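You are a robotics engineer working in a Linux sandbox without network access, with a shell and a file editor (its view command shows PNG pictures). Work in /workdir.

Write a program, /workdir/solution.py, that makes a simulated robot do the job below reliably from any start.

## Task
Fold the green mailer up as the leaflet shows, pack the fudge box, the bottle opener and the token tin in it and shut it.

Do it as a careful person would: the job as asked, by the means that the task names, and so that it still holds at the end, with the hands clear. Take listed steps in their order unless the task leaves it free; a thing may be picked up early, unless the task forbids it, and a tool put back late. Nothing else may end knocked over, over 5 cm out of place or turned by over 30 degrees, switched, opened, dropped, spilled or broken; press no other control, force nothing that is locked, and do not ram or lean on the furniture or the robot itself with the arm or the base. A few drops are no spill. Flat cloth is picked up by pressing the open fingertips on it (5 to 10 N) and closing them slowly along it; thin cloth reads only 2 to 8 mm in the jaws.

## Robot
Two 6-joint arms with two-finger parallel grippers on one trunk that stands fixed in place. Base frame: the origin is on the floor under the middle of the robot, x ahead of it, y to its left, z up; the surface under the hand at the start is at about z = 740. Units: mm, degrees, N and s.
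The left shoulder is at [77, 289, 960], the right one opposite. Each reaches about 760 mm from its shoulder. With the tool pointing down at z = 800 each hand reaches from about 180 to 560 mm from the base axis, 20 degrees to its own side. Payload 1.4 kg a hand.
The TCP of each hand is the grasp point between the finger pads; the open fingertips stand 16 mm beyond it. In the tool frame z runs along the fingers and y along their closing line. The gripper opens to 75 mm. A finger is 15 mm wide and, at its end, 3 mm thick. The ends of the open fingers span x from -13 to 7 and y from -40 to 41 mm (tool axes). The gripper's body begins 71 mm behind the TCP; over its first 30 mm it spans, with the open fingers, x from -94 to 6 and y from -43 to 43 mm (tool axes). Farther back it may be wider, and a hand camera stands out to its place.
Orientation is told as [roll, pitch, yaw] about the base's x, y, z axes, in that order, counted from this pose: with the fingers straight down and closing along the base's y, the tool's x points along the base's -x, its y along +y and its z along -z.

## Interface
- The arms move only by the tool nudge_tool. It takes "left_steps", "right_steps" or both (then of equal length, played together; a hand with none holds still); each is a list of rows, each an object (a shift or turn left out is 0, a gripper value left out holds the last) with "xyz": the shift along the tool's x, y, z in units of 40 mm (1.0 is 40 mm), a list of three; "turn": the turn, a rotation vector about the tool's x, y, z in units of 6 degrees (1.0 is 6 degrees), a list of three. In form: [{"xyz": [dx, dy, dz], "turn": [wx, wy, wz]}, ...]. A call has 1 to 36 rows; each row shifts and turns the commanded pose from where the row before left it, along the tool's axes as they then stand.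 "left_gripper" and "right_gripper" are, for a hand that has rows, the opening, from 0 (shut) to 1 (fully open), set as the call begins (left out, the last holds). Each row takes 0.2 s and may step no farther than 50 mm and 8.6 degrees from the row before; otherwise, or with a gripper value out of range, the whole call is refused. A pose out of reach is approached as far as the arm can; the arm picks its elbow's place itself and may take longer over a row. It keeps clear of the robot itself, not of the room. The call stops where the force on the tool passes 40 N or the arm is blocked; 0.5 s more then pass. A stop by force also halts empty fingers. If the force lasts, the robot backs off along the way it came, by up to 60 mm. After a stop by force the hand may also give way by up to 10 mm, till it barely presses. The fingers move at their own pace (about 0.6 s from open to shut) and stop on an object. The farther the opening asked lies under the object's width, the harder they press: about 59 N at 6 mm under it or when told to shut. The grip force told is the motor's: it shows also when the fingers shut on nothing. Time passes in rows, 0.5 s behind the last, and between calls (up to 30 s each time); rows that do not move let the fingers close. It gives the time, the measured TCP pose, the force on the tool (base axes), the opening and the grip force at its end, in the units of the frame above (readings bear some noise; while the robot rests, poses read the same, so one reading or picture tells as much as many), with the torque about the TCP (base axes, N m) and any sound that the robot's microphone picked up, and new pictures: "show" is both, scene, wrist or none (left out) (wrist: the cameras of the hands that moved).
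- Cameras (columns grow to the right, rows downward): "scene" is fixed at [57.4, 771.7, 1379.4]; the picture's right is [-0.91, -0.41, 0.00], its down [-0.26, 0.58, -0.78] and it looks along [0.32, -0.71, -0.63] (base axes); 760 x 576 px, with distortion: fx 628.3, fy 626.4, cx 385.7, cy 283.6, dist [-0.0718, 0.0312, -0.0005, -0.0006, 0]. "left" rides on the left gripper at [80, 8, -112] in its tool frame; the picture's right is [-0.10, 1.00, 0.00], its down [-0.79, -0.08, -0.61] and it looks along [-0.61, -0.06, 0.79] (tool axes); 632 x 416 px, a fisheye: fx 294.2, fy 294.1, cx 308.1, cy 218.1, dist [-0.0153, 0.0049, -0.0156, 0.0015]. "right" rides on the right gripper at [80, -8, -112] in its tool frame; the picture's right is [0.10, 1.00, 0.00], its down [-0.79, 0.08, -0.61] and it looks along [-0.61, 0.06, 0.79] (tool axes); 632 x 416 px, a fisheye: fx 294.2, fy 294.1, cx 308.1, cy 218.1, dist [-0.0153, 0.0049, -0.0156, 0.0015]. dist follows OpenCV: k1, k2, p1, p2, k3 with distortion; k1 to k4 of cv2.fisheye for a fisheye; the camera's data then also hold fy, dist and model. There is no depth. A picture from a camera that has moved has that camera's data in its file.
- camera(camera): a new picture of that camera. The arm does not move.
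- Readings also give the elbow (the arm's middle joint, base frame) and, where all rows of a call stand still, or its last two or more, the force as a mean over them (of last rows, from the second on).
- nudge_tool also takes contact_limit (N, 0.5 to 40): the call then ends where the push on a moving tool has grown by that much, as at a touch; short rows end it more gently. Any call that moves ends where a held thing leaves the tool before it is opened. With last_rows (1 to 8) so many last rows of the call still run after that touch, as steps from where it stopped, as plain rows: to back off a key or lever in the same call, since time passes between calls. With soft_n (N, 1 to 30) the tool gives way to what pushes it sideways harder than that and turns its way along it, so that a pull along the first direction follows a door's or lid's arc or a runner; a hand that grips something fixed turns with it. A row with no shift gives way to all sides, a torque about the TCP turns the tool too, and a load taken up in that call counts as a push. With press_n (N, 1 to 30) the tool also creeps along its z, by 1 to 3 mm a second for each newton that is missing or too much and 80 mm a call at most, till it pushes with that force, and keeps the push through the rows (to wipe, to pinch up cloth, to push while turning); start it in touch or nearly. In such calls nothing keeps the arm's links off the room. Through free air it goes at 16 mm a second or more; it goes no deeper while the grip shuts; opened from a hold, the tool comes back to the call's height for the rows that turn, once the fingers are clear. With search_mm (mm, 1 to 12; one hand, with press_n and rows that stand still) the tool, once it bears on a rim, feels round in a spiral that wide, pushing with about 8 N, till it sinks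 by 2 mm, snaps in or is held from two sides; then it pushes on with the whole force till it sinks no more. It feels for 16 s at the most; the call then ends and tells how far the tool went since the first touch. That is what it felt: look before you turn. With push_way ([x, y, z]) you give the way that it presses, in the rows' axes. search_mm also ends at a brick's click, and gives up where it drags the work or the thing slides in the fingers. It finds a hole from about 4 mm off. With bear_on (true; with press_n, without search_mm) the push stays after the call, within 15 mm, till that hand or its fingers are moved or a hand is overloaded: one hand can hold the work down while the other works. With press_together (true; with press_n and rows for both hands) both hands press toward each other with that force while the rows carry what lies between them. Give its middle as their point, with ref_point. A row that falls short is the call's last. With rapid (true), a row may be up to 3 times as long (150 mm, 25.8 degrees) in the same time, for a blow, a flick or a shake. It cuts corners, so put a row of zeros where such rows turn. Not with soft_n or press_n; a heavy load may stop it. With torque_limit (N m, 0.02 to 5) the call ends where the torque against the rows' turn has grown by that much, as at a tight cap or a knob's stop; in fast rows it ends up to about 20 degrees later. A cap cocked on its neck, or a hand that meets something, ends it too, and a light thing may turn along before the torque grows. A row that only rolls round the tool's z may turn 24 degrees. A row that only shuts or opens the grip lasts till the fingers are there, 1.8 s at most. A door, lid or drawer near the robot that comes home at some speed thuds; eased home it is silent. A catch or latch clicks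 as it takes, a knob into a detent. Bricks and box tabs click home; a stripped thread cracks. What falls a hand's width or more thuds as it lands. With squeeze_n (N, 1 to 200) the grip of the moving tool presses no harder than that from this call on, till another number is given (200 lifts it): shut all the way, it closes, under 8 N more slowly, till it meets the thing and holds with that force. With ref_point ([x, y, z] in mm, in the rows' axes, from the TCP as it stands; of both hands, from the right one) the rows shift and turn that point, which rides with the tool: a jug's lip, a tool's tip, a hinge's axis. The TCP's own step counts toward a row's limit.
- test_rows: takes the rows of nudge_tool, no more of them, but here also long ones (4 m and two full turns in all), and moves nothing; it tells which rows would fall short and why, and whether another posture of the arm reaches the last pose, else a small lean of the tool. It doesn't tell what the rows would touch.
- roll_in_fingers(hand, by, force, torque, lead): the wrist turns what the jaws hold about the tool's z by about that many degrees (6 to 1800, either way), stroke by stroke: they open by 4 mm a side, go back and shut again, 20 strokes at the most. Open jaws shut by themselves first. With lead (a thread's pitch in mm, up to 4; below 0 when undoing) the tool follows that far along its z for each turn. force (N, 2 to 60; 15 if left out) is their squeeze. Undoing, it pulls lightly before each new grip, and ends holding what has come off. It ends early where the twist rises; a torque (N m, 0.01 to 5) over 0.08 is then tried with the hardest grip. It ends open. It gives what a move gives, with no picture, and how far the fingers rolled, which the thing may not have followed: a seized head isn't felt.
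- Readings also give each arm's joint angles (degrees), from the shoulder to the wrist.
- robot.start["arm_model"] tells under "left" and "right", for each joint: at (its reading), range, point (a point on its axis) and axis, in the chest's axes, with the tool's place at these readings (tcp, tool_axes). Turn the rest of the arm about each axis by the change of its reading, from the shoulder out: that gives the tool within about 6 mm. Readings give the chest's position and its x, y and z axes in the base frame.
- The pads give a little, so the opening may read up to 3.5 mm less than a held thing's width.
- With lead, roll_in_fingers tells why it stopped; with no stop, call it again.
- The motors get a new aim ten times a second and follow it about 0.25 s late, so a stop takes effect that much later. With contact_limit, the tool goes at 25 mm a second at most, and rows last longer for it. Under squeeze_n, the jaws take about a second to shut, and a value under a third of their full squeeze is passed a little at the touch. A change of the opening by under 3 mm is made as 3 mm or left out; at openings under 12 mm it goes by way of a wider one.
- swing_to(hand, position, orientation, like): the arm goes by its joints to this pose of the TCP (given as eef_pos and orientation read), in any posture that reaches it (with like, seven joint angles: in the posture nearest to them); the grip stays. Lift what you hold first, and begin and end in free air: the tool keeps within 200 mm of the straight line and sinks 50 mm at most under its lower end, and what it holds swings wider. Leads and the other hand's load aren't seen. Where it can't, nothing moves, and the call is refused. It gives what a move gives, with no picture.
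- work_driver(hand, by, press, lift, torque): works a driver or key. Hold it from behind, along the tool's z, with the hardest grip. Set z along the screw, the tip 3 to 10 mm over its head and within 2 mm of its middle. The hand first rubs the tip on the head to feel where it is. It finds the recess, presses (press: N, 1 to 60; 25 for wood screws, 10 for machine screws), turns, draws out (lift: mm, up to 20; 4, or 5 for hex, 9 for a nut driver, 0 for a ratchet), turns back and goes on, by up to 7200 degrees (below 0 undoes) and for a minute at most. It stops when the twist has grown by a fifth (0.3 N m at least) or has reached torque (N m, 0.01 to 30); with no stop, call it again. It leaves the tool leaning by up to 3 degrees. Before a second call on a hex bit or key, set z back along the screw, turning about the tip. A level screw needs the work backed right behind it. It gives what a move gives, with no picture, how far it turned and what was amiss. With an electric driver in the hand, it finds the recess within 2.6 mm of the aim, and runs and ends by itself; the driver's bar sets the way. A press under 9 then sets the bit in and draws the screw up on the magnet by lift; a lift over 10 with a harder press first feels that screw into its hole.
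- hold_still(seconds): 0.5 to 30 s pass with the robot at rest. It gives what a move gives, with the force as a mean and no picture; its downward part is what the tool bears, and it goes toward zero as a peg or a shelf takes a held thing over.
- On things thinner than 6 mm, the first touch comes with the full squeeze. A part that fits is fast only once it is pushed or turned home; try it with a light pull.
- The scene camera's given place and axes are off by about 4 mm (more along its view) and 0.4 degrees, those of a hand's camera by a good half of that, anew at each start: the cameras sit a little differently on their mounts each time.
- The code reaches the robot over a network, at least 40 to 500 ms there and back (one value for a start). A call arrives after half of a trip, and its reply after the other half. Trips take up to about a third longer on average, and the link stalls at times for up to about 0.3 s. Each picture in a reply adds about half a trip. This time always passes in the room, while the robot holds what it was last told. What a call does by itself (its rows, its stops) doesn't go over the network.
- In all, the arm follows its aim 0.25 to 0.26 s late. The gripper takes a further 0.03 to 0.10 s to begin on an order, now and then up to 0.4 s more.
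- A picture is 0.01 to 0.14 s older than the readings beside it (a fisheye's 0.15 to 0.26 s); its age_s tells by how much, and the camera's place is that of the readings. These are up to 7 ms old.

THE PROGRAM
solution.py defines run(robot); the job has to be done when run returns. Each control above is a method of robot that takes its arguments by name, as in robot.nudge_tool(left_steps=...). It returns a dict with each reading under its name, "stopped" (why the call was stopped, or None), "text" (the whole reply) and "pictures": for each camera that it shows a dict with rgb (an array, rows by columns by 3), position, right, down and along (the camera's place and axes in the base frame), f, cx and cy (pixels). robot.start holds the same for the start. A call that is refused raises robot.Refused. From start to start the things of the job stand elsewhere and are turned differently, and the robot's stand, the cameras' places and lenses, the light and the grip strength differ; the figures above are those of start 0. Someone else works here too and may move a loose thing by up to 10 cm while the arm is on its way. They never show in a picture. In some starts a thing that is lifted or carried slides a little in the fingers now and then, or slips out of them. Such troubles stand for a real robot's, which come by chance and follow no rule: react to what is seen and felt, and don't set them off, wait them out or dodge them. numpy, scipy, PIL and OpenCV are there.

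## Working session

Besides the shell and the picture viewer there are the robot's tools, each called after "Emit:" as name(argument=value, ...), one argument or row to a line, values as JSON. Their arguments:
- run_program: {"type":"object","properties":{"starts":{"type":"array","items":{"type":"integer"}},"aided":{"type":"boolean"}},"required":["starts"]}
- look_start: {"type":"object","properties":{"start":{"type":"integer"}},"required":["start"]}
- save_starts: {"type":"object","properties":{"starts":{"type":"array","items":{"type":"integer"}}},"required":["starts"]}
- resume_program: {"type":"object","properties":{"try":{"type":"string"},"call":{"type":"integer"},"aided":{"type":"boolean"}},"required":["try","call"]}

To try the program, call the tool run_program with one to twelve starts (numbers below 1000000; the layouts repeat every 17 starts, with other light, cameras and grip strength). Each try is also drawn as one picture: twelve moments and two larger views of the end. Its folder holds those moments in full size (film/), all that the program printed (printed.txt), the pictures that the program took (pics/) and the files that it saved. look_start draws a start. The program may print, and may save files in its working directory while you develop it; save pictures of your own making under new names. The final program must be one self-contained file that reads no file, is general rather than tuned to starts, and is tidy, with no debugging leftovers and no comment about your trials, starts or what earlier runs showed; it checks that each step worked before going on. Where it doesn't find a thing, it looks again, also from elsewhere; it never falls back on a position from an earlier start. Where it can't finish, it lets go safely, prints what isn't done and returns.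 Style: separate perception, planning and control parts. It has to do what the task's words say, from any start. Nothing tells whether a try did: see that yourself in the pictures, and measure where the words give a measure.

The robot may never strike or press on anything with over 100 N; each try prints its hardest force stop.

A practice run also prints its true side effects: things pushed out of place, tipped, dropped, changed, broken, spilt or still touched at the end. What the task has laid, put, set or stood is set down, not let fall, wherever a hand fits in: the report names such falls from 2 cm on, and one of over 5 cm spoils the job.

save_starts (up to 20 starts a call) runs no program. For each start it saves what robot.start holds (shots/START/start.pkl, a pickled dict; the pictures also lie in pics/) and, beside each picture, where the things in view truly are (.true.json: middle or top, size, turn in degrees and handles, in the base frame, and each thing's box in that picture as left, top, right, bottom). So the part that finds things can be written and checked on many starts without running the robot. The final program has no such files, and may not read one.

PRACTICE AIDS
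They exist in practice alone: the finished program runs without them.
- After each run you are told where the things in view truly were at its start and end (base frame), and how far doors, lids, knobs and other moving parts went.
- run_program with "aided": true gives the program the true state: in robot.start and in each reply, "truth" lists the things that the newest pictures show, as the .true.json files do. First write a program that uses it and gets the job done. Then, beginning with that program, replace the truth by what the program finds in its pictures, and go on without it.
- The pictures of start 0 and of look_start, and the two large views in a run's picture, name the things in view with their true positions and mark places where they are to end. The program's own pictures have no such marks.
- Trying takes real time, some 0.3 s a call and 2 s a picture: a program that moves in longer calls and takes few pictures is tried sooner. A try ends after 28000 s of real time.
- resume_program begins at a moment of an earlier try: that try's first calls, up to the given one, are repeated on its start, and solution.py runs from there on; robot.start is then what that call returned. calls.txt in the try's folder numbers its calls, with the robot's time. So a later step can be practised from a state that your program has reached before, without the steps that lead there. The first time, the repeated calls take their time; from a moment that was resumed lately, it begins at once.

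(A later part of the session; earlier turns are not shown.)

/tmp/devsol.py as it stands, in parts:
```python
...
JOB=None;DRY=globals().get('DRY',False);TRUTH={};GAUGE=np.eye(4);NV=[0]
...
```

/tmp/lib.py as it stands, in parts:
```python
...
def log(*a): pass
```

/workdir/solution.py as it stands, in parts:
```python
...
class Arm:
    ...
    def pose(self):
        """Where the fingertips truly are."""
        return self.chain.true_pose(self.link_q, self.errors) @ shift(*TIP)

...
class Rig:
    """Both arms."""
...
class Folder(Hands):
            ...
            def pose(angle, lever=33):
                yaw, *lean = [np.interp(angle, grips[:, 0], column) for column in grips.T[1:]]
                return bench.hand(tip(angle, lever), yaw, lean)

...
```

```bash
cd /workdir && cat x/dev.py x/dbg.py x/forcelog.py; cat sg
```

```text
JOB=None;DRY=globals().get('DRY',False);TRUTH={};GAUGE=np.eye(4);NV=[0]
TN={'front':'front wall','back':'back wall','lid':'lid','tuck':'tuck flap'}
for _s,_n in((-1,'left'),(1,'right')):
    for _k,_v in{'front ear':'front ear','back ear':'back ear','outer':'outer wall','top':'wall top','inner':'inner wall','wing':'lid wing'}.items(): TN[_k,_s]=f'{_n} {_v}'
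def short(k): return k if isinstance(k,str) else 'LxR'[k[1]+1]+''.join(w[0] for w in k[0].split())
def tpose(n):
    t=TRUTH.get(n);return None if t is None else GAUGE@flat_pose(*t['centre'][:2],t['yaw'])
def tangles(): return {k:TRUTH['green mailer '+v]['now'] for k,v in TN.items() if 'green mailer '+v in TRUTH}
def note(t,arm=None,bench=None):
    rig=JOB.rig;x=[]
    if arm:
        B=bench.frame[:3,:3].T
        x=[bench.tip(arm),'lag',B@gap(arm.goal,arm.pose)[:3],'w',arm.width,'F',[int(np.linalg.norm(a.force)) for a in rig.arms]]
    log(round(rig.reply['t'],1),t,*x,tru(rig.reply))
    if any(x['name']=='green mailer' and x['centre'][2]<700 for x in rig.reply.get('truth',[])): raise Fatal('fell')
class Fatal(Exception): pass
def note_item(item):
    p=tpose(item.name)
    if p is not None: log('   item err',item.name,gap(item.pose,p)[[0,1,5]],'z',TRUTH[item.name]['centre'][2],'tilt',TRUTH[item.name]['tilt'])
_take=Rig.take
def _t(self,reply):
    _take(self,reply)
    for l in reply.get('text','').split('\n'):
        if l.strip() and not l.startswith(('t:','left','right','chest','truth','stops so','stopped in')) and not DRY: log('  TXT',reply.get('t'),l[:150])
Rig.take=_t
_look=Rig.look;SAVED=open('views.pkl','wb');LOOKS=[]
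def _l(self,arm):
    v=_look(self,arm);TRUTH.update({t['name']:t for t in self.seen.get('truth',[])});NV[0]+=1;v.n=NV[0];v.truth={t['name']:t for t in self.seen.get('truth',[])}
    if not DRY:
        pickle.dump(dict(kind='view',n=NV[0],t=self.reply['t'],arm=arm.name,pose=v.pose,q=v.q,wood=arm.wood,mount=arm.mount,width=arm.width,truth=self.seen.get('truth'),gauge=GAUGE,
            pic=dict(self.seen['pictures'][arm.name],rgb=cv2.imencode('.png',np.uint8(v.rgb),[cv2.IMWRITE_PNG_COMPRESSION,1])[1])),SAVED);SAVED.flush()
    return v
Rig.look=_l
_measure=Scout.measure
def _m(self,views,changes,most=0.25):
    TRUTH.clear();[TRUTH.update(v.truth) for v in views];LOOKS[:]=[v.n for v in views];box,angles=self.box,dict(self.angles);t0=time.process_time()
    if DRY: self.angles.update(changes)
    ok=_measure(self,views,changes,most);M,A=tpose('green mailer'),tangles()
    if DRY: self.box,self.angles=box,{**angles,**changes}
    pickle.dump(dict(kind='measure',views=list(LOOKS),box=box,angles=angles,changes=changes,M=M,A=A,stage=STAGE[0]),SAVED);SAVED.flush()
    log(round(self.rig.reply['t'],1),'SEEN' if ok else 'UNSEEN',self.box[:2,3],round(yaw_of(self.box),1),' '.join(f'{short(k)}:{self.angles[k]:.0f}' for k in CREASES if k in changes or abs(self.angles[k]-angles[k])>3),f'cpu {time.process_time()-t0:.1f}')
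    if M is not None:
        e=gap(self.box,M)[[0,1,5]];bad={short(k):(round(self.angles[k]),round(a)) for k,a in A.items() if abs(self.angles[k]-a)>3}
        log('   ERR',e,bad)
        if TRUTH['green mailer']['centre'][2]<700: raise Fatal('fell')
        if OVERRIDE:
            if np.abs(e).max()>4 or not ok: self.box=M;log('   override pose')
            for k,a in A.items():
                if abs(self.angles[k]-a)>6 or not ok: self.angles[k]=a
            return True
    return ok
Scout.measure=_m;STAGE=['']
class Spy:
    def __init__(s,r): s.r=r
    def __getattr__(s,k): return getattr(s.r,k)
    def camera(s,**k): Rig.seen=s.r.camera(**k);return Rig.seen
    def swing_to(s,**k):
        try: return s.r.swing_to(**k)
        except s.r.Refused as e: log('refused',e);raise
def run(robot):
    global JOB,GAUGE
    robot=Spy(robot)
    if FROM:
        S=pickle.load(open(FROM,'rb'));rig=Rig.__new__(Rig);rig.robot=robot;rig.reply=robot.start;rig.load=None;rig.clicks=0;job=Job(rig)
        for i,n in enumerate(('left','right')):
            a=Arm.__new__(Arm);a.__dict__=S['arms'][i];c=Chain.__new__(Chain);c.__dict__=a.chain;a.chain=c;setattr(rig,n,a)
        rig.arms=[rig.left,rig.right];job.__dict__.update(S['job']);GAUGE=S['gauge'];job.table=Table.__new__(Table);job.table.__dict__=S['table']
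        for it,p in zip(job.items,S['poses']): it.pose=p
    else: job=Job(Rig(robot));rig=job.rig
    JOB=job
    if DRY: robot.sync(rig)
    def mark(n):
        STAGE[0]=n
        pickle.dump(dict(arms=[dict(a.__dict__,chain=a.chain.__dict__) for a in rig.arms],job={k:v for k,v in job.__dict__.items() if k not in('rig','items','table')},
            poses=[i.pose for i in job.items],table=job.table.__dict__,gauge=GAUGE,t=rig.reply['t']),open(n.replace(' ','_')+'.pkl','wb'))
        log('==',n,rig.reply['t'])
    n='survey'
    try:
        if not FROM:
            job.survey();M=tpose('green mailer')
            if M is not None: GAUGE=job.box@inv(M)
            log('SURVEY',job.box[:2,3],yaw_of(job.box),'gauge',gap(GAUGE,np.eye(4))[[0,1,5]],job.table.__dict__)
            for it in job.items: note_item(it)
        on=not FROM
        for i,st in enumerate(job.stages()):
            on=on or i==FIRST
            if on:
                n=f'{i:02d} {st.name}';mark(n);job.achieve(st)
                if i==LAST: break
        mark('99 end');print('done',round(rig.reply['t']))
    except (Trouble,Fatal) as e: log('FAILED',n,e);print('failed',n,e)
import pickle, json, os, sys, time
LOG=open('log.txt','w')
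def _f(x):
    if isinstance(x,np.ndarray): return np.round(x.astype(float),1).tolist()
    if isinstance(x,(float,np.floating)): return round(float(x),2)
    if isinstance(x,dict): return {k:_f(v) for k,v in x.items()}
    if isinstance(x,(list,tuple)): return [_f(v) for v in x]
    return x
def log(*a): print(*[_f(x) for x in a],file=LOG,flush=True)
def tru(reply):
    o={}
    for t in reply.get('truth',[]):
        n=t['name'].replace('green mailer ','').replace('left','L').replace('right','R').replace(' wall','')
        if 'now' in t: o[n]=t['now'] if abs(t["now"])>1.2 else None
        elif n=='green mailer': o['M']=t['centre']+[t['yaw'],t['tilt']]
    return ' '.join(f'{k}={v}' for k,v in sorted(o.items()) if v is not None)
_take2=Rig.take
def _t2(self,reply):
    _take2(self,reply)
    if JOB and JOB.table:
        a=self.right;log('      call',round(reply['t'],1),'tip',a.pose[:3,3],'F',a.force,'T',reply.get('right_ft_torque'),'q',np.round(a.q),'lag',a.aim_q-a.q,reply['stopped'] and 'STOPPED')
Rig.take=_t2
#!/bin/bash
# ./sg RUN_start FROM TO keys : stage log
./lg2 $1 "$4" | sed -n "/^== $2/,/^== $3/p" | grep -vE "^fit|^\[" | sed -E 's/ back ear=/be=/g;s/ front ear=/fe=/g;s/ outer=/o=/g;s/ top=/t=/g;s/ inner=/i=/g;s/ lid wing=/w=/g;s/ flap//;s/ cpu [0-9.]+//;s/stopped in row//;s/the force on the tool passed its limit at//;s/\(the readings.*//' | grep -v ^STOP
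```

```bash
cd /workdir && for s in 212 213 214 215 218 220 228; do echo == $s; grep -n -B3 -A2 swing_to runs/063_start$s/calls.txt | tr '\n' ';' ; echo; done
```

```text
== 212
176-176 323.7 s nudge_tool;177-177 325.6 s nudge_tool;178-178 327.1 s nudge_tool;179:179 328.1 s swing_to;180:180 329.1 s swing_to;181-181 331.6 s nudge_tool;182-182 333.5 s nudge_tool;
== 213
168-168 347.9 s nudge_tool;169-169 353.9 s nudge_tool;170-170 356.7 s nudge_tool;171:171 358.0 s swing_to;172:172 359.3 s swing_to;173-173 362.1 s nudge_tool;174-174 364.1 s nudge_tool;--;359-359 747.4 s nudge_tool;360-360 749.2 s nudge_tool;361-361 750.8 s nudge_tool;362:362 752.0 s swing_to;363:363 753.2 s swing_to;364-364 756.0 s nudge_tool;365-365 758.0 s nudge_tool;
== 214
113-113 210.1 s nudge_tool;114-114 212.0 s nudge_tool;115-115 213.9 s nudge_tool;116:116 214.8 s swing_to;117:117 215.8 s swing_to;118-118 218.3 s nudge_tool;119-119 220.0 s nudge_tool;
== 215
128-128 221.8 s nudge_tool;129-129 223.6 s nudge_tool;130-130 225.3 s nudge_tool;131:131 226.1 s swing_to;132:132 226.9 s swing_to;133-133 229.4 s nudge_tool;134-134 231.0 s nudge_tool;
== 218
68-68 149.7 s nudge_tool;69-69 151.9 s nudge_tool;70-70 153.9 s nudge_tool;71:71 155.0 s swing_to;72:72 156.0 s swing_to;73-73 158.6 s nudge_tool;74-74 160.4 s nudge_tool;
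== 220
409-409 686.3 s nudge_tool;410-410 687.4 s nudge_tool;411-411 688.5 s nudge_tool;412:412 689.3 s swing_to;413:413 690.1 s swing_to;414-414 692.3 s nudge_tool;415:415 693.1 s swing_to;416:416 693.9 s swing_to;417-417 697.0 s nudge_tool;418-418 697.1 s camera;
== 228
132-132 218.6 s nudge_tool;133-133 219.6 s nudge_tool;134-134 220.9 s nudge_tool;135:135 221.6 s swing_to;136:136 222.4 s swing_to;137-137 224.8 s nudge_tool;138-138 226.3 s nudge_tool;
```

```bash
cd /workdir && cat > x/forcelog2.py <<'E'
_take2=Rig.take
def _t2(self,reply):
    _take2(self,reply)
    if JOB and JOB.table:
        for a in self.arms:
            if np.linalg.norm(a.force)>18 or reply['stopped']:
                log('      call',round(reply['t'],1),a.name,'tip',a.pose[:3,3],'F',a.force,round(float(np.linalg.norm(a.force))),'push',a.push[:3],'q',np.round(a.q),'lag',a.aim_q-a.q,reply['stopped'] and 'STOPPED')
Rig.take=_t2
E
./mk -218 0 4 free nodry; cat x/forcelog2.py >> solution.py
```

```text
(no output)
```

Emit:
run_program(
  starts=[218,214,215,212],
  aided=true,
)

```text
start 218: the program ran to its end; ended at 378 s after 198 calls; force stops 0; side effects: none; picture: runs/064_start218/film.png
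truly, at the start (base frame, mm): green mailer middle [497.0, 50.0, 741.0], turned 108.0 degrees; fudge box middle [325.0, 502.0, 748.0], turned 54.0 degrees; green mailer inside top [493.0, 49.0, 743.0], turned 108.0 degrees; bottle opener middle [376.0, -274.0, 748.0], turned -70.0 degrees; token tin middle [330.0, -409.0, 748.0], turned -48.0 degrees; green mailer left lid wing middle [361.0, -111.0, 741.0], turned to 0.0 degrees (shut 90.0, open 0.0); green mailer tuck flap middle [246.0, -33.0, 741.0], turned to -0.0 degrees (shut 90.0, open 0.0); green mailer lid middle [327.0, -6.0, 741.0], turned to -0.0 degrees (shut 90.0, open 0.0); green mailer left back ear middle [450.0, -93.0, 741.0], turned to 0.0 degrees (shut 90.0, open 0.0); green mailer back wall middle [411.0, 22.0, 741.0], turned to -0.0 degrees (shut 90.0, open 0.0); green mailer right lid wing middle [292.0, 99.0, 741.0], turned to 0.0 degrees (shut 90.0, open 0.0); green mailer left outer wall middle [538.0, -74.0, 741.0], turned to -0.0 degrees (shut 90.0, open 0.0); green mailer left wall top middle [549.0, -107.0, 741.0], turned to 0.0 degrees (shut 90.0, open 0.0); green mailer right inner wall middle [435.0, 239.0, 741.0], turned to 0.0 degrees (shut 90.0, open 0.0); green mailer left inner wall middle [559.0, -139.0, 741.0], turned to 0.0 degrees (shut 90.0, open 0.0); green mailer right wall top middle [446.0, 207.0, 741.0], turned to 0.0 degrees (shut 90.0, open 0.0)
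truly, at the end (base frame, mm): green mailer middle [415.0, -3.0, 742.0], turned 9.0 degrees; fudge box middle [325.0, 502.0, 748.0], turned 54.0 degrees; green mailer inside top [415.0, 1.0, 743.0], turned 9.0 degrees; bottle opener middle [395.0, -523.0, 748.0], turned -77.0 degrees; token tin middle [330.0, -409.0, 748.0], turned -48.0 degrees; green mailer tuck flap middle [375.0, 259.0, 742.0], turned to -0.0 degrees (shut 90.0, open 0.0); green mailer lid middle [388.0, 175.0, 742.0], turned to -0.0 degrees (shut 90.0, open 0.0); green mailer left lid wing middle [279.0, 159.0, 742.0], turned to 0.2 degrees (shut 90.0, open 0.0); green mailer left front ear middle [309.0, -109.0, 742.0], turned to 0.1 degrees (shut 90.0, open 0.0); green mailer right lid wing middle [497.0, 192.0, 742.0], turned to 0.1 degrees (shut 90.0, open 0.0); green mailer back wall middle [401.0, 87.0, 742.0], turned to -0.0 degrees (shut 90.0, open 0.0); green mailer front wall middle [429.0, -92.0, 742.0], turned to 0.0 degrees (shut 90.0, open 0.0); green mailer left back ear middle [282.0, 67.0, 742.0], turned to 0.2 degrees (shut 90.0, open 0.0); green mailer right back ear middle [522.0, 104.0, 742.0], turned to 0.2 degrees (shut 90.0, open 0.0); green mailer left outer wall middle [287.0, -22.0, 742.0], turned to 0.0 degrees (shut 90.0, open 0.0); green mailer left wall top middle [252.0, -28.0, 742.0], turned to 0.4 degrees (shut 90.0, open 0.0)
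truly, parts that move: green mailer left lid wing turns from 90 (shut) to 0 (open) degrees: 0 at the start, 0 to 0.2 on the way, 0.2 at the end; green mailer tuck flap turns from 90 (shut) to 0 (open) degrees: -0 at the start, -0.2 to 0.3 on the way, -0 at the end; green mailer lid turns from 90 (shut) to 0 (open) degrees: -0 at the start, -0.1 to 0.1 on the way, -0 at the end; green mailer left back ear turns from 90 (shut) to 0 (open) degrees: 0 at the start, 0 to 0.2 on the way, 0.2 at the end; green mailer back wall turns from 90 (shut) to 0 (open) degrees: -0 at the start, -0.1 to -0 on the way, -0 at the end; green mailer right lid wing turns from 90 (shut) to 0 (open) degrees: 0 at the start, -0.1 to 0.1 on the way, 0.1 at the end; green mailer left outer wall turns from 90 (shut) to 0 (open) degrees: -0 at the start, -0.1 to 0.1 on the way, 0 at the end; green mailer left wall top turns from 90 (shut) to 0 (open) degrees: 0 at the start, -0.9 to 0.7 on the way, 0.4 at the end
Backing off from the step to clear the space: stopped in row 7 (right hand): the held thing left the tool; the commanded pose is now the measured one
failed 01 turn the blank it did not work to turn the blank

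start 214: the program ran to its end; ended at 344 s after 194 calls; force stops 0; side effects: none; picture: runs/064_start214/film.png
truly, at the start (base frame, mm): green mailer middle [324.0, -12.0, 741.0], turned -110.0 degrees; fudge box middle [531.0, 264.0, 748.0], turned 11.0 degrees; green mailer inside top [328.0, -13.0, 743.0], turned -110.0 degrees; bottle opener middle [663.0, -306.0, 748.0], turned -46.0 degrees; token tin middle [442.0, -341.0, 748.0], turned -125.0 degrees; green mailer left front ear middle [283.0, 133.0, 741.0], turned to -0.0 degrees (shut 90.0, open 0.0); green mailer left outer wall middle [369.0, 110.0, 741.0], turned to -0.0 degrees (shut 90.0, open 0.0); green mailer left wall top middle [381.0, 143.0, 741.0], turned to 0.0 degrees (shut 90.0, open 0.0); green mailer left inner wall middle [393.0, 175.0, 741.0], turned to 0.0 degrees (shut 90.0, open 0.0); green mailer front wall middle [239.0, 20.0, 741.0], turned to 0.0 degrees (shut 90.0, open 0.0); green mailer left back ear middle [450.0, 71.0, 741.0], turned to 0.0 degrees (shut 90.0, open 0.0); green mailer back wall middle [409.0, -43.0, 741.0], turned to -0.0 degrees (shut 90.0, open 0.0); green mailer right inner wall middle [254.0, -198.0, 741.0], turned to 0.0 degrees (shut 90.0, open 0.0); green mailer right wall top middle [266.0, -166.0, 741.0], turned to 0.0 degrees (shut 90.0, open 0.0); green mailer right back ear middle [365.0, -157.0, 741.0], turned to 0.0 degrees (shut 90.0, open 0.0); green mailer right outer wall middle [278.0, -134.0, 741.0], turned to -0.0 degrees (shut 90.0, open 0.0)
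truly, at the end (base frame, mm): green mailer middle [429.0, -4.0, 741.0], turned -5.0 degrees; fudge box middle [427.0, 494.0, 748.0], turned 11.0 degrees; green mailer inside top [429.0, 0.0, 743.0], turned -5.0 degrees; bottle opener middle [663.0, -306.0, 748.0], turned -46.0 degrees; token tin middle [448.0, -388.0, 748.0], turned -125.0 degrees; green mailer tuck flap middle [434.0, 54.0, 947.0], turned to 11.8 degrees (shut 90.0, open 0.0); green mailer left lid wing middle [324.0, 65.0, 862.0], turned to 0.2 degrees (shut 90.0, open 0.0); green mailer lid middle [434.0, 56.0, 862.0], turned to -5.4 degrees (shut 90.0, open 0.0); green mailer left back ear middle [320.0, 80.0, 772.0], turned to -40.1 degrees (shut 90.0, open 0.0); green mailer front wall middle [421.0, -92.0, 752.0], turned to 20.3 degrees (shut 90.0, open 0.0); green mailer right lid wing middle [544.0, 46.0, 863.0], turned to 0.2 degrees (shut 90.0, open 0.0); green mailer back wall middle [434.0, 54.0, 773.0], turned to 92.2 degrees (shut 90.0, open 0.0); green mailer left front ear middle [301.0, -81.0, 752.0], turned to 0.2 degrees (shut 90.0, open 0.0); green mailer right front ear middle [542.0, -101.0, 752.0], turned to 0.2 degrees (shut 90.0, open 0.0); green mailer right back ear middle [550.0, 61.0, 772.0], turned to -40.1 degrees (shut 90.0, open 0.0); green mailer left outer wall middle [299.0, 7.0, 742.0], turned to 0.0 degrees (shut 90.0, open 0.0)
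truly, parts that move: green mailer left front ear turns from 90 (shut) to 0 (open) degrees: -0 at the start, -0 to 0.3 on the way, 0.2 at the end; green mailer left outer wall turns from 90 (shut) to 0 (open) degrees: -0 at the start, -0 to 0.1 on the way, 0 at the end; green mailer left wall top turns from 90 (shut) to 0 (open) degrees: 0 at the start, 0 to 0 on the way, -0 at the end; green mailer left inner wall turns from 90 (shut) to 0 (open) degrees: 0 at the start, 0 to 0 on the way, 0 at the end; green mailer front wall turns from 90 (shut) to 0 (open) degrees: 0 at the start, 0 to 47.3 on the way, 20.3 at the end; green mailer left back ear turns from 90 (shut) to 0 (open) degrees: 0 at the start, -74.7 to 0.2 on the way, -40.1 at the end; green mailer back wall turns from 90 (shut) to 0 (open) degrees: -0 at the start, -0.1 to 160.1 on the way, 92.2 at the end; green mailer right inner wall turns from 90 (shut) to 0 (open) degrees: 0 at the start, 0 to 0 on the way, 0 at the end
done 343

start 215: the program ran to its end; ended at 408 s after 252 calls; force stops 1, the hardest at 40 N; side effects: none; picture: runs/064_start215/film.png
truly, at the start (base frame, mm): green mailer middle [427.0, 99.0, 741.0], turned -111.0 degrees; fudge box middle [590.0, 409.0, 748.0], turned -154.0 degrees; green mailer inside top [431.0, 97.0, 743.0], turned -111.0 degrees; bottle opener middle [382.0, -332.0, 748.0], turned -71.0 degrees; token tin middle [284.0, -234.0, 748.0], turned -24.0 degrees; green mailer right inner wall middle [356.0, -87.0, 741.0], turned to 0.0 degrees (shut 90.0, open 0.0); green mailer right wall top middle [368.0, -55.0, 741.0], turned to 0.0 degrees (shut 90.0, open 0.0); green mailer right outer wall middle [380.0, -23.0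, 741.0], turned to -0.0 degrees (shut 90.0, open 0.0); green mailer front wall middle [343.0, 131.0, 741.0], turned to 0.0 degrees (shut 90.0, open 0.0); green mailer right front ear middle [300.0, 18.0, 741.0], turned to -0.0 degrees (shut 90.0, open 0.0); green mailer left front ear middle [387.0, 244.0, 741.0], turned to -0.0 degrees (shut 90.0, open 0.0); green mailer right back ear middle [467.0, -46.0, 741.0], turned to 0.0 degrees (shut 90.0, open 0.0); green mailer left outer wall middle [473.0, 220.0, 741.0], turned to -0.0 degrees (shut 90.0, open 0.0); green mailer left wall top middle [486.0, 253.0, 741.0], turned to 0.0 degrees (shut 90.0, open 0.0); green mailer right lid wing middle [556.0, -69.0, 741.0], turned to 0.0 degrees (shut 90.0, open 0.0); green mailer back wall middle [511.0, 66.0, 741.0], turned to -0.0 degrees (shut 90.0, open 0.0)
truly, at the end (base frame, mm): green mailer middle [407.0, -51.0, 741.0], turned -7.0 degrees; fudge box middle [418.0, 492.0, 748.0], turned -154.0 degrees; green mailer inside top [408.0, -47.0, 743.0], turned -7.0 degrees; bottle opener middle [448.0, -424.0, 748.0], turned -72.0 degrees; token tin middle [335.0, -385.0, 748.0], turned -24.0 degrees; green mailer tuck flap middle [413.0, 0.0, 946.0], turned to 16.2 degrees (shut 90.0, open 0.0); green mailer front wall middle [397.0, -139.0, 752.0], turned to 19.9 degrees (shut 90.0, open 0.0); green mailer left lid wing middle [304.0, 20.0, 863.0], turned to 0.1 degrees (shut 90.0, open 0.0); green mailer lid middle [414.0, 8.0, 862.0], turned to 0.4 degrees (shut 90.0, open 0.0); green mailer left front ear middle [276.0, -124.0, 752.0], turned to 0.2 degrees (shut 90.0, open 0.0); green mailer right front ear middle [517.0, -152.0, 752.0], turned to 0.4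 degrees (shut 90.0, open 0.0); green mailer left back ear middle [302.0, 38.0, 772.0], turned to -41.0 degrees (shut 90.0, open 0.0); green mailer right lid wing middle [524.0, -5.0, 863.0], turned to 0.2 degrees (shut 90.0, open 0.0); green mailer back wall middle [414.0, 8.0, 773.0], turned to 89.7 degrees (shut 90.0, open 0.0); green mailer left outer wall middle [278.0, -36.0, 742.0], turned to 0.4 degrees (shut 90.0, open 0.0); green mailer left wall top middle [243.0, -32.0, 742.0], turned to -0.4 degrees (shut 90.0, open 0.0)
truly, parts that move: green mailer right inner wall turns from 90 (shut) to 0 (open) degrees: 0 at the start, 0 to 0 on the way, -0 at the end; green mailer right wall top turns from 90 (shut) to 0 (open) degrees: 0 at the start, 0 to 0.6 on the way, 0.4 at the end; green mailer right outer wall turns from 90 (shut) to 0 (open) degrees: -0 at the start, -0 to 0.3 on the way, 0.3 at the end; green mailer front wall turns from 90 (shut) to 0 (open) degrees: 0 at the start, 0 to 54 on the way, 19.9 at the end; green mailer right front ear turns from 90 (shut) to 0 (open) degrees: -0 at the start, -0 to 0.4 on the way, 0.4 at the end; green mailer left front ear turns from 90 (shut) to 0 (open) degrees: -0 at the start, -0 to 0.3 on the way, 0.2 at the end; green mailer right back ear turns from 90 (shut) to 0 (open) degrees: 0 at the start, -76.7 to 0.1 on the way, -41.1 at the end; green mailer left outer wall turns from 90 (shut) to 0 (open) degrees: -0 at the start, -0.1 to 0.4 on the way, 0.4 at the end
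Backing off from the step to turn the blank: stopped in row 5 (left hand): the force on the tool passed its limit at 40 N (the readings are from after the stop); the commanded pose is now the measured one
done 408

start 212: the program ran to its end; ended at 410 s after 230 calls; force stops 2, the hardest at 40 N; side effects: none; picture: runs/064_start212/film.png
truly, at the start (base frame, mm): green mailer middle [345.0, 14.0, 741.0], turned 34.0 degrees; fudge box middle [379.0, 346.0, 748.0], turned -140.0 degrees; green mailer inside top [343.0, 17.0, 743.0], turned 34.0 degrees; bottle opener middle [462.0, -395.0, 748.0], turned -26.0 degrees; token tin middle [408.0, -217.0, 748.0], turned -125.0 degrees; green mailer back wall middle [294.0, 89.0, 741.0], turned to -0.0 degrees (shut 90.0, open 0.0); green mailer lid middle [244.0, 162.0, 741.0], turned to -0.0 degrees (shut 90.0, open 0.0); green mailer right back ear middle [395.0, 156.0, 741.0], turned to 0.0 degrees (shut 90.0, open 0.0); green mailer left front ear middle [295.0, -128.0, 741.0], turned to -0.0 degrees (shut 90.0, open 0.0); green mailer right lid wing middle [335.0, 225.0, 741.0], turned to 0.0 degrees (shut 90.0, open 0.0); green mailer right outer wall middle [452.0, 87.0, 741.0], turned to -0.0 degrees (shut 90.0, open 0.0); green mailer left back ear middle [195.0, 19.0, 741.0], turned to 0.0 degrees (shut 90.0, open 0.0); green mailer front wall middle [396.0, -61.0, 741.0], turned to 0.0 degrees (shut 90.0, open 0.0); green mailer left lid wing middle [152.0, 101.0, 741.0], turned to 0.0 degrees (shut 90.0, open 0.0); green mailer right wall top middle [481.0, 107.0, 741.0], turned to 0.0 degrees (shut 90.0, open 0.0); green mailer tuck flap middle [196.0, 233.0, 741.0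], turned to -0.0 degrees (shut 90.0, open 0.0)
truly, at the end (base frame, mm): green mailer middle [403.0, -90.0, 741.0], turned 3.0 degrees; fudge box middle [378.0, 488.0, 748.0], turned -140.0 degrees; green mailer inside top [403.0, -86.0, 743.0], turned 3.0 degrees; bottle opener middle [462.0, -395.0, 748.0], turned -26.0 degrees; token tin middle [337.0, -401.0, 748.0], turned -125.0 degrees; green mailer tuck flap middle [400.0, -40.0, 946.0], turned to 17.3 degrees (shut 90.0, open 0.0); green mailer lid middle [399.0, -32.0, 862.0], turned to 0.2 degrees (shut 90.0, open 0.0); green mailer front wall middle [408.0, -180.0, 749.0], turned to 13.9 degrees (shut 90.0, open 0.0); green mailer left lid wing middle [289.0, -38.0, 863.0], turned to 0.3 degrees (shut 90.0, open 0.0); green mailer left front ear middle [287.0, -186.0, 749.0], turned to 0.1 degrees (shut 90.0, open 0.0); green mailer right lid wing middle [510.0, -25.0, 863.0], turned to 0.1 degrees (shut 90.0, open 0.0); green mailer right front ear middle [529.0, -171.0, 749.0], turned to 1.3 degrees (shut 90.0, open 0.0); green mailer back wall middle [399.0, -32.0, 773.0], turned to 90.0 degrees (shut 90.0, open 0.0); green mailer left outer wall middle [273.0, -98.0, 742.0], turned to 0.3 degrees (shut 90.0, open 0.0); green mailer left wall top middle [238.0, -100.0, 742.0], turned to 0.6 degrees (shut 90.0, open 0.0); green mailer left back ear middle [284.0, -21.0, 772.0], turned to -40.7 degrees (shut 90.0, open 0.0)
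truly, parts that move: green mailer back wall turns from 90 (shut) to 0 (open) degrees: -0 at the start, -0 to 160.4 on the way, 90 at the end; green mailer lid turns from 90 (shut) to 0 (open) degrees: -0 at the start, -26.1 to 40.1 on the way, 0.2 at the end; green mailer right back ear turns from 90 (shut) to 0 (open) degrees: 0 at the start, -75.6 to 0.1 on the way, -40.8 at the end; green mailer left front ear turns from 90 (shut) to 0 (open) degrees: -0 at the start, -0 to 0.2 on the way, 0.1 at the end; green mailer right lid wing turns from 90 (shut) to 0 (open) degrees: 0 at the start, -0.1 to 0.1 on the way, 0.1 at the end; green mailer right outer wall turns from 90 (shut) to 0 (open) degrees: -0 at the start, -0 to 3.1 on the way, 3.1 at the end; green mailer left back ear turns from 90 (shut) to 0 (open) degrees: 0 at the start, -75.6 to 0.1 on the way, -40.7 at the end; green mailer front wall turns from 90 (shut) to 0 (open) degrees: 0 at the start, 0 to 34.4 on the way, 13.9 at the end
Backing off from the step to clear the space: stopped in row 4 (left hand): the held thing left the tool; the commanded pose is now the measured one
Backing off from the step to loosen the front wall: stopped in row 1 (right hand): the force on the tool passed its limit at 40 N (the readings are from after the stop); the commanded pose is now the measured one
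Backing off from the step to raise the back wall: stopped in row 4 (left hand): the force on the tool passed its limit at 40 N (the readings are from after the stop); the commanded pose is now the measured one
done 410
```

```bash
cd /workdir && grep -E "SURVEY" runs/064_start218/log.txt; sed -n '/^== 01/,$p' runs/064_start218/log.txt | grep -vE "^fit|^\[" | cut -c1-230 | head -120
```

```text
SURVEY [505.5, 53.7] 108.62 gauge [9.1, -1.7, 0.6] {'near': 208.0, 'far': 692.0, 'right': -600.0, 'left': 712.0}
== 01 turn the blank 180.6
spot [180.0, 30.0, 2.6]
spot [-195.0, 30.0, 2.6]
192.3 slid [ 2.5 -0.4  0. ] [443.2, 227.6, 744.3] lag [17.0, -2.6, -1.7] w 0.0 F [12, 14] M=[495.0, 49.0, 742.0, 101.0, 0]
192.3 slid [-5.  -0.5  0. ] [503.1, -146.9, 745.2] lag [-39.4, -3.0, -2.6] w 0.0 F [12, 14] M=[495.0, 49.0, 742.0, 101.0, 0]
      call 194.5 right tip [414.0, -140.1, 742.6] F [10.2, -4.1, 14.7] 18 push [-12.0, 0.9, -13.0] q [17.0, 41.0, 104.0, 27.0, 72.0, -12.0] lag [2.0, 4.2, 4.5, 8.0, -1.1, 1.3] None
194.5 slid [ 2.7 -1.2  0. ] [503.3, 222.4, 744.6] lag [0.9, -5.5, -2.0] w 0.0 F [12, 18] M=[489.0, 40.0, 742.0, 85.0, 0]
194.5 slid [-5.  -0.5  0. ] [414.0, -140.1, 742.6] lag [-22.9, -0.5, -0.0] w 0.0 F [12, 18] M=[489.0, 40.0, 742.0, 85.0, 0]
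      call 196.5 right tip [369.6, -115.4, 743.1] F [12.0, -6.9, 15.4] 21 push [-11.4, 2.7, -13.0] q [24.0, 33.0, 119.0, 15.0, 76.0, -6.0] lag [2.9, 3.5, 4.5, 10.1, -7.0, 2.7] None
196.5 slid [ 2.6 -0.1  0. ] [546.0, 183.4, 747.2] lag [-0.3, 7.4, -4.6] w 0.0 F [4, 20] M=[505.0, 8.0, 742.0, 78.0, 0]
196.5 slid [-5.  -0.3  0. ] [369.6, -115.4, 743.1] lag [-42.6, 1.7, -0.5] w 0.0 F [4, 20] M=[505.0, 8.0, 742.0, 78.0, 0]
      call 197.7 right tip [369.0, -114.7, 743.2] F [11.0, -6.3, 13.2] 18 push [-11.4, 2.9, -13.0] q [24.0, 33.0, 119.0, 15.0, 76.0, -5.0] lag [2.8, 3.4, 4.4, 10.0, -7.1, 2.5] None
197.7 slid [1.3 2.2 0. ] [554.6, 175.9, 747.7] lag [-8.9, 15.0, -5.1] w 0.0 F [2, 18] M=[505.0, 8.0, 742.0, 78.0, 0]
197.7 slid [-5.  -0.1  0. ] [369.0, -114.7, 743.2] lag [-41.9, 0.9, -0.6] w 0.0 F [2, 18] M=[505.0, 8.0, 742.0, 78.0, 0]
198.9 slid [-0.2  4.1  0. ] [555.8, 178.1, 747.3] lag [-10.1, 12.8, -4.7] w 0.0 F [7, 17] M=[505.0, 8.0, 742.0, 78.0, 0]
198.9 slid [-5. -0.  0.] [368.6, -114.5, 743.0] lag [-41.6, 0.7, -0.4] w 0.0 F [7, 17] M=[505.0, 8.0, 742.0, 78.0, 0]
207.1 SEEN [513.1, 11.8] 78.1  cpu 0.4
   ERR [-0.9, 0.0, -0.5] {}
spot [120.0, 180.0, 2.6]
spot [-150.0, 0.0, 2.6]
218.0 slid [ 1.3 -0.6  0. ] [377.0, 198.4, 744.4] lag [8.7, -3.9, -1.8] w 0.0 F [13, 15] M=[498.0, 14.0, 741.0, 71.0, 0]
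218.0 slid [-3.6 -0.5  0. ] [459.3, -123.2, 746.0] lag [-24.1, -3.0, -3.4] w 0.0 F [13, 15] M=[498.0, 14.0, 741.0, 71.0, 0]
      call 219.9 right tip [409.8, -107.2, 744.9] F [9.1, -4.4, 15.0] 18 push [-10.2, 2.2, -13.0] q [21.0, 42.0, 102.0, 28.0, 72.0, -8.0] lag [2.2, 4.2, 3.9, 6.2, -1.9, 1.4] None
219.9 slid [ 2.8 -2.3  0. ] [405.2, 224.3, 744.5] lag [10.3, -11.1, -1.9] w 0.0 F [11, 18] M=[483.0, 17.0, 742.0, 60.0, 0]
219.9 slid [-5.  -0.9  0. ] [409.8, -107.2, 744.9] lag [-18.3, -3.3, -2.3] w 0.0 F [11, 18] M=[483.0, 17.0, 742.0, 60.0, 0]
      call 221.7 right tip [359.1, -81.7, 744.9] F [8.3, -3.6, 16.8] 19 push [-11.1, 2.8, -13.0] q [27.0, 38.0, 111.0, 23.0, 71.0, -2.0] lag [2.1, 4.0, 3.4, 5.2, -2.3, 1.0] None
221.7 slid [ 2.  -3.1  0. ] [454.8, 227.2, 742.4] lag [-5.9, -5.9, 0.2] w 0.0 F [10, 19] M=[463.0, 18.0, 741.0, 48.0, 0]
221.7 slid [-5. -2.  0.] [359.1, -81.7, 744.9] lag [-6.5, -6.8, -2.3] w 0.0 F [10, 19] M=[463.0, 18.0, 741.0, 48.0, 0]
222.9 slid [ 1. -4.  0.] [455.0, 227.3, 742.6] lag [-6.1, -6.0, 0.0] w 0.0 F [10, 17] M=[461.0, 19.0, 742.0, 48.0, 0]
222.9 slid [-5.  -3.2  0. ] [357.3, -80.7, 744.7] lag [-4.7, -7.9, -2.1] w 0.0 F [10, 17] M=[461.0, 19.0, 742.0, 48.0, 0]
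224.1 slid [ 0.1 -4.8  0. ] [454.9, 226.5, 742.6] lag [-6.1, -5.2, -0.0] w 0.0 F [7, 16] M=[461.0, 19.0, 742.0, 48.0, 0]
224.1 slid [-5.  -4.4  0. ] [357.2, -80.5, 744.8] lag [-4.6, -8.1, -2.2] w 0.0 F [7, 16] M=[461.0, 19.0, 742.0, 48.0, 0]
231.1 SEEN [468.5, 23.1] 48.2  cpu 0.2
   ERR [-1.4, 0.8, -0.4] {}
spot [60.0, 270.0, 2.6]
spot [-45.0, -75.0, 2.6]
242.3 slid [ 3.3 -0.5  0. ] [339.0, 279.0, 745.2] lag [22.1, -3.1, -2.6] w 0.0 F [12, 6] M=[458.0, 21.0, 742.0, 42.0, 0]
242.3 slid [-4.2 -1.3  0. ] [483.6, -63.6, 746.5] lag [-27.8, -8.4, -3.9] w 0.0 F [12, 6] M=[458.0, 21.0, 742.0, 42.0, 0]
244.3 slid [ 5. -1.  0.] [408.0, 287.2, 742.6] lag [14.4, -3.4, -0.0] w 0.0 F [12, 13] M=[426.0, 19.0, 742.0, 37.0, 0]
244.3 slid [-5.  -2.5  0. ] [437.4, -68.6, 745.3] lag [-20.3, -8.3, -2.7] w 0.0 F [12, 13] M=[426.0, 19.0, 742.0, 37.0, 0]
246.3 slid [ 5.  -1.1  0. ] [471.0, 271.1, 742.0] lag [14.0, -1.1, 0.6] w 0.0 F [13, 15] M=[395.0, 20.0, 742.0, 34.0, 0]
246.3 slid [-5.  -3.5  0. ] [395.5, -68.3, 745.0] lag [-15.5, -6.7, -2.4] w 0.0 F [13, 15] M=[395.0, 20.0, 742.0, 34.0, 0]
247.5 slid [ 5. -1.  0.] [476.1, 269.2, 742.1] lag [8.8, 0.8, 0.5] w 0.0 F [14, 15] M=[395.0, 20.0, 742.0, 34.0, 0]
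247.5 slid [-5.  -4.4  0. ] [395.5, -68.7, 744.8] lag [-15.5, -6.3, -2.2] w 0.0 F [14, 15] M=[395.0, 20.0, 742.0, 34.0, 0]
248.7 slid [ 5.  -0.8  0. ] [478.2, 268.5, 742.2] lag [6.8, 1.5, 0.4] w 0.0 F [11, 16] M=[395.0, 20.0, 742.0, 34.0, 0]
248.7 slid [-5. -5.  0.] [395.7, -69.3, 744.5] lag [-15.7, -5.7, -1.9] w 0.0 F [11, 16] M=[395.0, 20.0, 742.0, 34.0, 0]
256.2 SEEN [401.3, 21.5] 34.2  cpu 0.3
   ERR [-1.6, 0.9, -0.4] {}
spot [60.0, 255.0, 2.6]
spot [0.0, -75.0, 2.6]
267.6 slid [3.2 0.1 0. ] [344.4, 272.1, 745.4] lag [21.4, 0.6, -2.8] w 0.0 F [12, 9] M=[402.0, 14.0, 742.0, 29.0, 0]
267.6 slid [-1.9 -0.4  0. ] [451.0, -52.1, 745.5] lag [-12.7, -2.8, -2.9] w 0.0 F [12, 9] M=[402.0, 14.0, 742.0, 29.0, 0]
269.6 slid [ 5.  -0.4  0. ] [407.6, 272.2, 742.5] lag [18.0, -3.2, 0.1] w 0.0 F [12, 9] M=[404.0, 11.0, 741.0, 27.0, 0]
269.6 slid [-4.5 -1.8  0. ] [449.4, -57.4, 745.6] lag [-17.5, -9.0, -3.0] w 0.0 F [12, 9] M=[404.0, 11.0, 741.0, 27.0, 0]
271.8 slid [ 5.  -1.3  0. ] [468.8, 260.9, 742.0] lag [16.2, -5.9, 0.6] w 0.0 F [14, 12] M=[397.0, 4.0, 742.0, 26.0, 0]
271.8 slid [-5. -3.  0.] [440.0, -66.8, 745.7] lag [-15.0, -8.2, -3.0] w 0.0 F [14, 12] M=[397.0, 4.0, 742.0, 26.0, 0]
273.0 slid [ 5.  -1.7  0. ] [478.1, 257.6, 742.1] lag [6.9, -2.6, 0.5] w 0.0 F [12, 12] M=[396.0, 3.0, 741.0, 26.0, 0]
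273.0 slid [-5. -4.  0.] [439.3, -68.4, 745.6] lag [-14.3, -6.6, -3.0] w 0.0 F [12, 12] M=[396.0, 3.0, 741.0, 26.0, 0]
274.2 slid [ 5.  -1.8  0. ] [481.3, 255.9, 742.2] lag [3.7, -0.9, 0.4] w 0.0 F [11, 11] M=[396.0, 2.0, 742.0, 26.0, 0]
274.2 slid [-5.  -4.9  0. ] [439.1, -69.0, 745.5] lag [-14.1, -6.0, -2.9] w 0.0 F [11, 11] M=[396.0, 2.0, 742.0, 26.0, 0]
281.8 SEEN [404.4, 3.6] 26.1  cpu 0.3
   ERR [-1.6, -0.0, -0.5] {}
spot [15.0, 255.0, 2.6]
spot [0.0, -75.0, 2.6]
292.6 slid [ 3.3 -0.2  0. ] [327.1, 251.2, 745.2] lag [22.2, -1.0, -2.6] w 0.0 F [14, 9] M=[398.0, 1.0, 741.0, 25.0, 0]
292.6 slid [-1.2 -0.5  0. ] [441.7, -66.0, 745.7] lag [-8.0, -3.1, -3.1] w 0.0 F [14, 9] M=[398.0, 1.0, 741.0, 25.0, 0]
294.5 slid [ 3.5 -0.8  0. ] [393.3, 260.0, 745.3] lag [1.0, -4.4, -2.7] w 0.0 F [11, 10] M=[403.0, 0.0, 742.0, 21.0, 0]
294.5 slid [-2.8 -1.   0. ] [440.2, -69.3, 746.0] lag [-10.7, -3.6, -3.4] w 0.0 F [11, 10] M=[403.0, 0.0, 742.0, 21.0, 0]
296.3 slid [ 5.  -1.4  0. ] [427.6, 258.8, 742.3] lag [12.4, -3.8, 0.3] w 0.0 F [12, 10] M=[403.0, 0.0, 742.0, 20.0, 0]
296.3 slid [-4.7 -1.8  0. ] [437.5, -69.5, 745.9] lag [-12.5, -5.5, -3.3] w 0.0 F [12, 10] M=[403.0, 0.0, 742.0, 20.0, 0]
297.6 slid [ 4.7 -1.8  0. ] [442.0, 257.8, 742.5] lag [-2.0, -2.8, 0.1] w 0.0 F [10, 12] M=[403.0, 0.0, 742.0, 20.0, 0]
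297.6 slid [-5.  -2.5  0. ] [437.6, -70.5, 745.9] lag [-12.6, -4.5, -3.3] w 0.0 F [10, 12] M=[403.0, 0.0, 742.0, 20.0, 0]
298.8 slid [ 4.3 -2.2  0. ] [442.6, 257.5, 742.5] lag [-2.6, -2.5, 0.1] w 0.0 F [9, 10] M=[403.0, 0.0, 742.0, 20.0, 0]
298.8 slid [-5.  -3.1  0. ] [437.7, -71.1, 745.9] lag [-12.7, -3.9, -3.3] w 0.0 F [9, 10] M=[403.0, 0.0, 742.0, 20.0, 0]
306.7 SEEN [410.7, 1.6] 20.0  cpu 0.4
   ERR [-2.4, -0.0, -0.6] {}
spot [-15.0, 255.0, 2.6]
spot [0.0, -75.0, 2.6]
317.4 slid [ 3.  -0.1  0. ] [322.0, 246.4, 745.2] lag [20.0, -0.6, -2.6] w 0.0 F [12, 8] M=[404.0, -1.0, 742.0, 19.0, 0]
317.4 slid [-1.6 -0.3  0. ] [443.7, -70.0, 746.1] lag [-11.0, -1.9, -3.5] w 0.0 F [12, 8] M=[404.0, -1.0, 742.0, 19.0, 0]
319.0 slid [ 3.7 -1.   0. ] [371.2, 258.0, 745.6] lag [4.5, -5.9, -3.0] w 0.0 F [10, 10] M=[407.0, 0.0, 742.0, 16.0, 0]
319.0 slid [-3.4 -0.8  0. ] [440.4, -70.4, 745.9] lag [-11.5, -3.5, -3.3] w 0.0 F [10, 10] M=[407.0, 0.0, 742.0, 16.0, 0]
320.6 slid [ 3.5 -1.5  0. ] [410.8, 258.7, 745.1] lag [-0.8, -3.7, -2.5] w 0.0 F [11, 12] M=[408.0, 0.0, 741.0, 14.0, 0]
320.6 slid [-5.  -1.4  0. ] [437.8, -71.1, 745.9] lag [-12.8, -3.9, -3.3] w 0.0 F [11, 12] M=[408.0, 0.0, 741.0, 14.0, 0]
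321.8 slid [ 3.4 -2.1  0. ] [411.2, 258.9, 745.0] lag [-1.2, -3.9, -2.4] w 0.0 F [12, 11] M=[408.0, 0.0, 741.0, 14.0, 0]
321.8 slid [-5.  -1.9  0. ] [437.6, -71.4, 745.9] lag [-12.6, -3.6, -3.3] w 0.0 F [12, 11] M=[408.0, 0.0, 741.0, 14.0, 0]
323.0 slid [ 3.2 -2.7  0. ] [411.2, 258.7, 745.1] lag [-1.2, -3.7, -2.5] w 0.0 F [10, 12] M=[408.0, 0.0, 741.0, 14.0, 0]
323.0 slid [-5.  -2.5  0. ] [437.5, -71.4, 745.8] lag [-12.5, -3.6, -3.2] w 0.0 F [10, 12] M=[408.0, 0.0, 741.0, 14.0, 0]
330.1 SEEN [415.9, 0.3] 14.7  cpu 0.2
   ERR [-2.2, -0.5, -0.9] {}
spot [-45.0, 255.0, 2.6]
spot [0.0, -75.0, 2.6]
340.8 slid [ 2.4 -0.   0. ] [315.0, 243.8, 745.5] lag [16.2, -0.0, -2.9] w 0.0 F [12, 10] M=[409.0, -2.0, 742.0, 14.0, 0]
340.8 slid [-1.2 -0.3  0. ] [439.5, -71.7, 746.2] lag [-7.9, -2.0, -3.6] w 0.0 F [12, 10] M=[409.0, -2.0, 742.0, 14.0, 0]
342.2 slid [ 2.6 -1.1  0. ] [354.6, 257.7, 745.7] lag [0.8, -7.4, -3.1] w 0.0 F [10, 9] M=[411.0, -2.0, 742.0, 12.0, 0]
342.2 slid [-2.5 -0.7  0. ] [437.3, -72.0, 746.2] lag [-9.0, -2.6, -3.6] w 0.0 F [10, 9] M=[411.0, -2.0, 742.0, 12.0, 0]
343.6 slid [ 3.5 -1.7  0. ] [373.6, 259.0, 745.5] lag [6.4, -4.0, -2.9] w 0.0 F [11, 11] M=[412.0, -2.0, 741.0, 11.0, 0]
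343.6 slid [-4.1 -1.1  0. ] [435.8, -72.5, 746.2] lag [-10.8, -2.5, -3.6] w 0.0 F [11, 11] M=[412.0, -2.0, 741.0, 11.0, 0]
344.8 slid [ 3.6 -2.3  0. ] [379.4, 258.8, 745.6] lag [0.6, -3.8, -3.0] w 0.0 F [10, 13] M=[412.0, -2.0, 741.0, 11.0, 0]
344.8 slid [-5.  -1.4  0. ] [435.3, -72.7, 746.2] lag [-10.3, -2.3, -3.5] w 0.0 F [10, 13] M=[412.0, -2.0, 741.0, 11.0, 0]
346.1 slid [ 3.  -2.8  0. ] [384.0, 258.4, 745.6] lag [-4.0, -3.4, -3.0] w 0.0 F [9, 13] M=[412.0, -2.0, 741.0, 11.0, 0]
346.1 slid [-5.  -1.7  0. ] [435.0, -72.9, 746.0] lag [-10.0, -2.1, -3.4] w 0.0 F [9, 13] M=[412.0, -2.0, 741.0, 11.0, 0]
353.6 SEEN [419.1, 0.0] 11.6  cpu 0.2
   ERR [-2.0, 0.3, -0.0] {}
spot [-60.0, 255.0, 2.6]
spot [0.0, -75.0, 2.6]
364.1 slid [ 1.9 -0.2  0. ] [314.6, 245.6, 745.5] lag [12.7, -1.0, -2.9] w 0.0 F [11, 10] M=[412.0, -2.0, 742.0, 11.0, 0]
364.1 slid [-1.  -0.2  0. ] [438.1, -73.3, 746.0] lag [-6.9, -1.0, -3.4] w 0.0 F [11, 10] M=[412.0, -2.0, 742.0, 11.0, 0]
365.5 slid [ 2.8 -1.   0. ] [339.9, 256.0, 745.8] lag [6.1, -5.7, -3.2] w 0.0 F [11, 11] M=[414.0, -2.0, 742.0, 9.0, 0]
365.5 slid [-2.3 -0.4  0. ] [436.5, -73.1, 746.1] lag [-8.4, -1.7, -3.5] w 0.0 F [11, 11] M=[414.0, -2.0, 742.0, 9.0, 0]
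366.9 slid [ 2.9 -1.8  0. ] [364.1, 260.3, 745.5] lag [0.9, -5.3, -2.9] w 0.0 F [11, 11] M=[415.0, -2.0, 741.0, 9.0, 0]
366.9 slid [-3.8 -0.7  0. ] [435.1, -73.3, 745.9] lag [-10.1, -1.7, -3.3] w 0.0 F [11, 11] M=[415.0, -2.0, 741.0, 9.0, 0]
368.1 slid [ 2.9 -2.6  0. ] [365.3, 260.2, 745.7] lag [-0.3, -5.2, -3.1] w 0.0 F [10, 12] M=[415.0, -2.0, 741.0, 9.0, 0]
368.1 slid [-5.  -0.9  0. ] [434.7, -73.6, 745.8] lag [-9.7, -1.4, -3.2] w 0.0 F [10, 12] M=[415.0, -2.0, 741.0, 9.0, 0]
369.3 slid [ 2.4 -3.3  0. ] [368.5, 260.0, 745.7] lag [-3.5, -5.0, -3.1] w 0.0 F [10, 12] M=[415.0, -2.0, 741.0, 9.0, 0]
369.3 slid [-5. -1.  0.] [434.3, -74.1, 746.0] lag [-9.3, -0.9, -3.4] w 0.0 F [10, 12] M=[415.0, -2.0, 741.0, 9.0, 0]
376.4 SEEN [421.8, -0.1] 9.0  cpu 0.2
   ERR [-2.3, 0.1, -0.6] {}
FAILED 01 turn the blank it did not work to turn the blank
```

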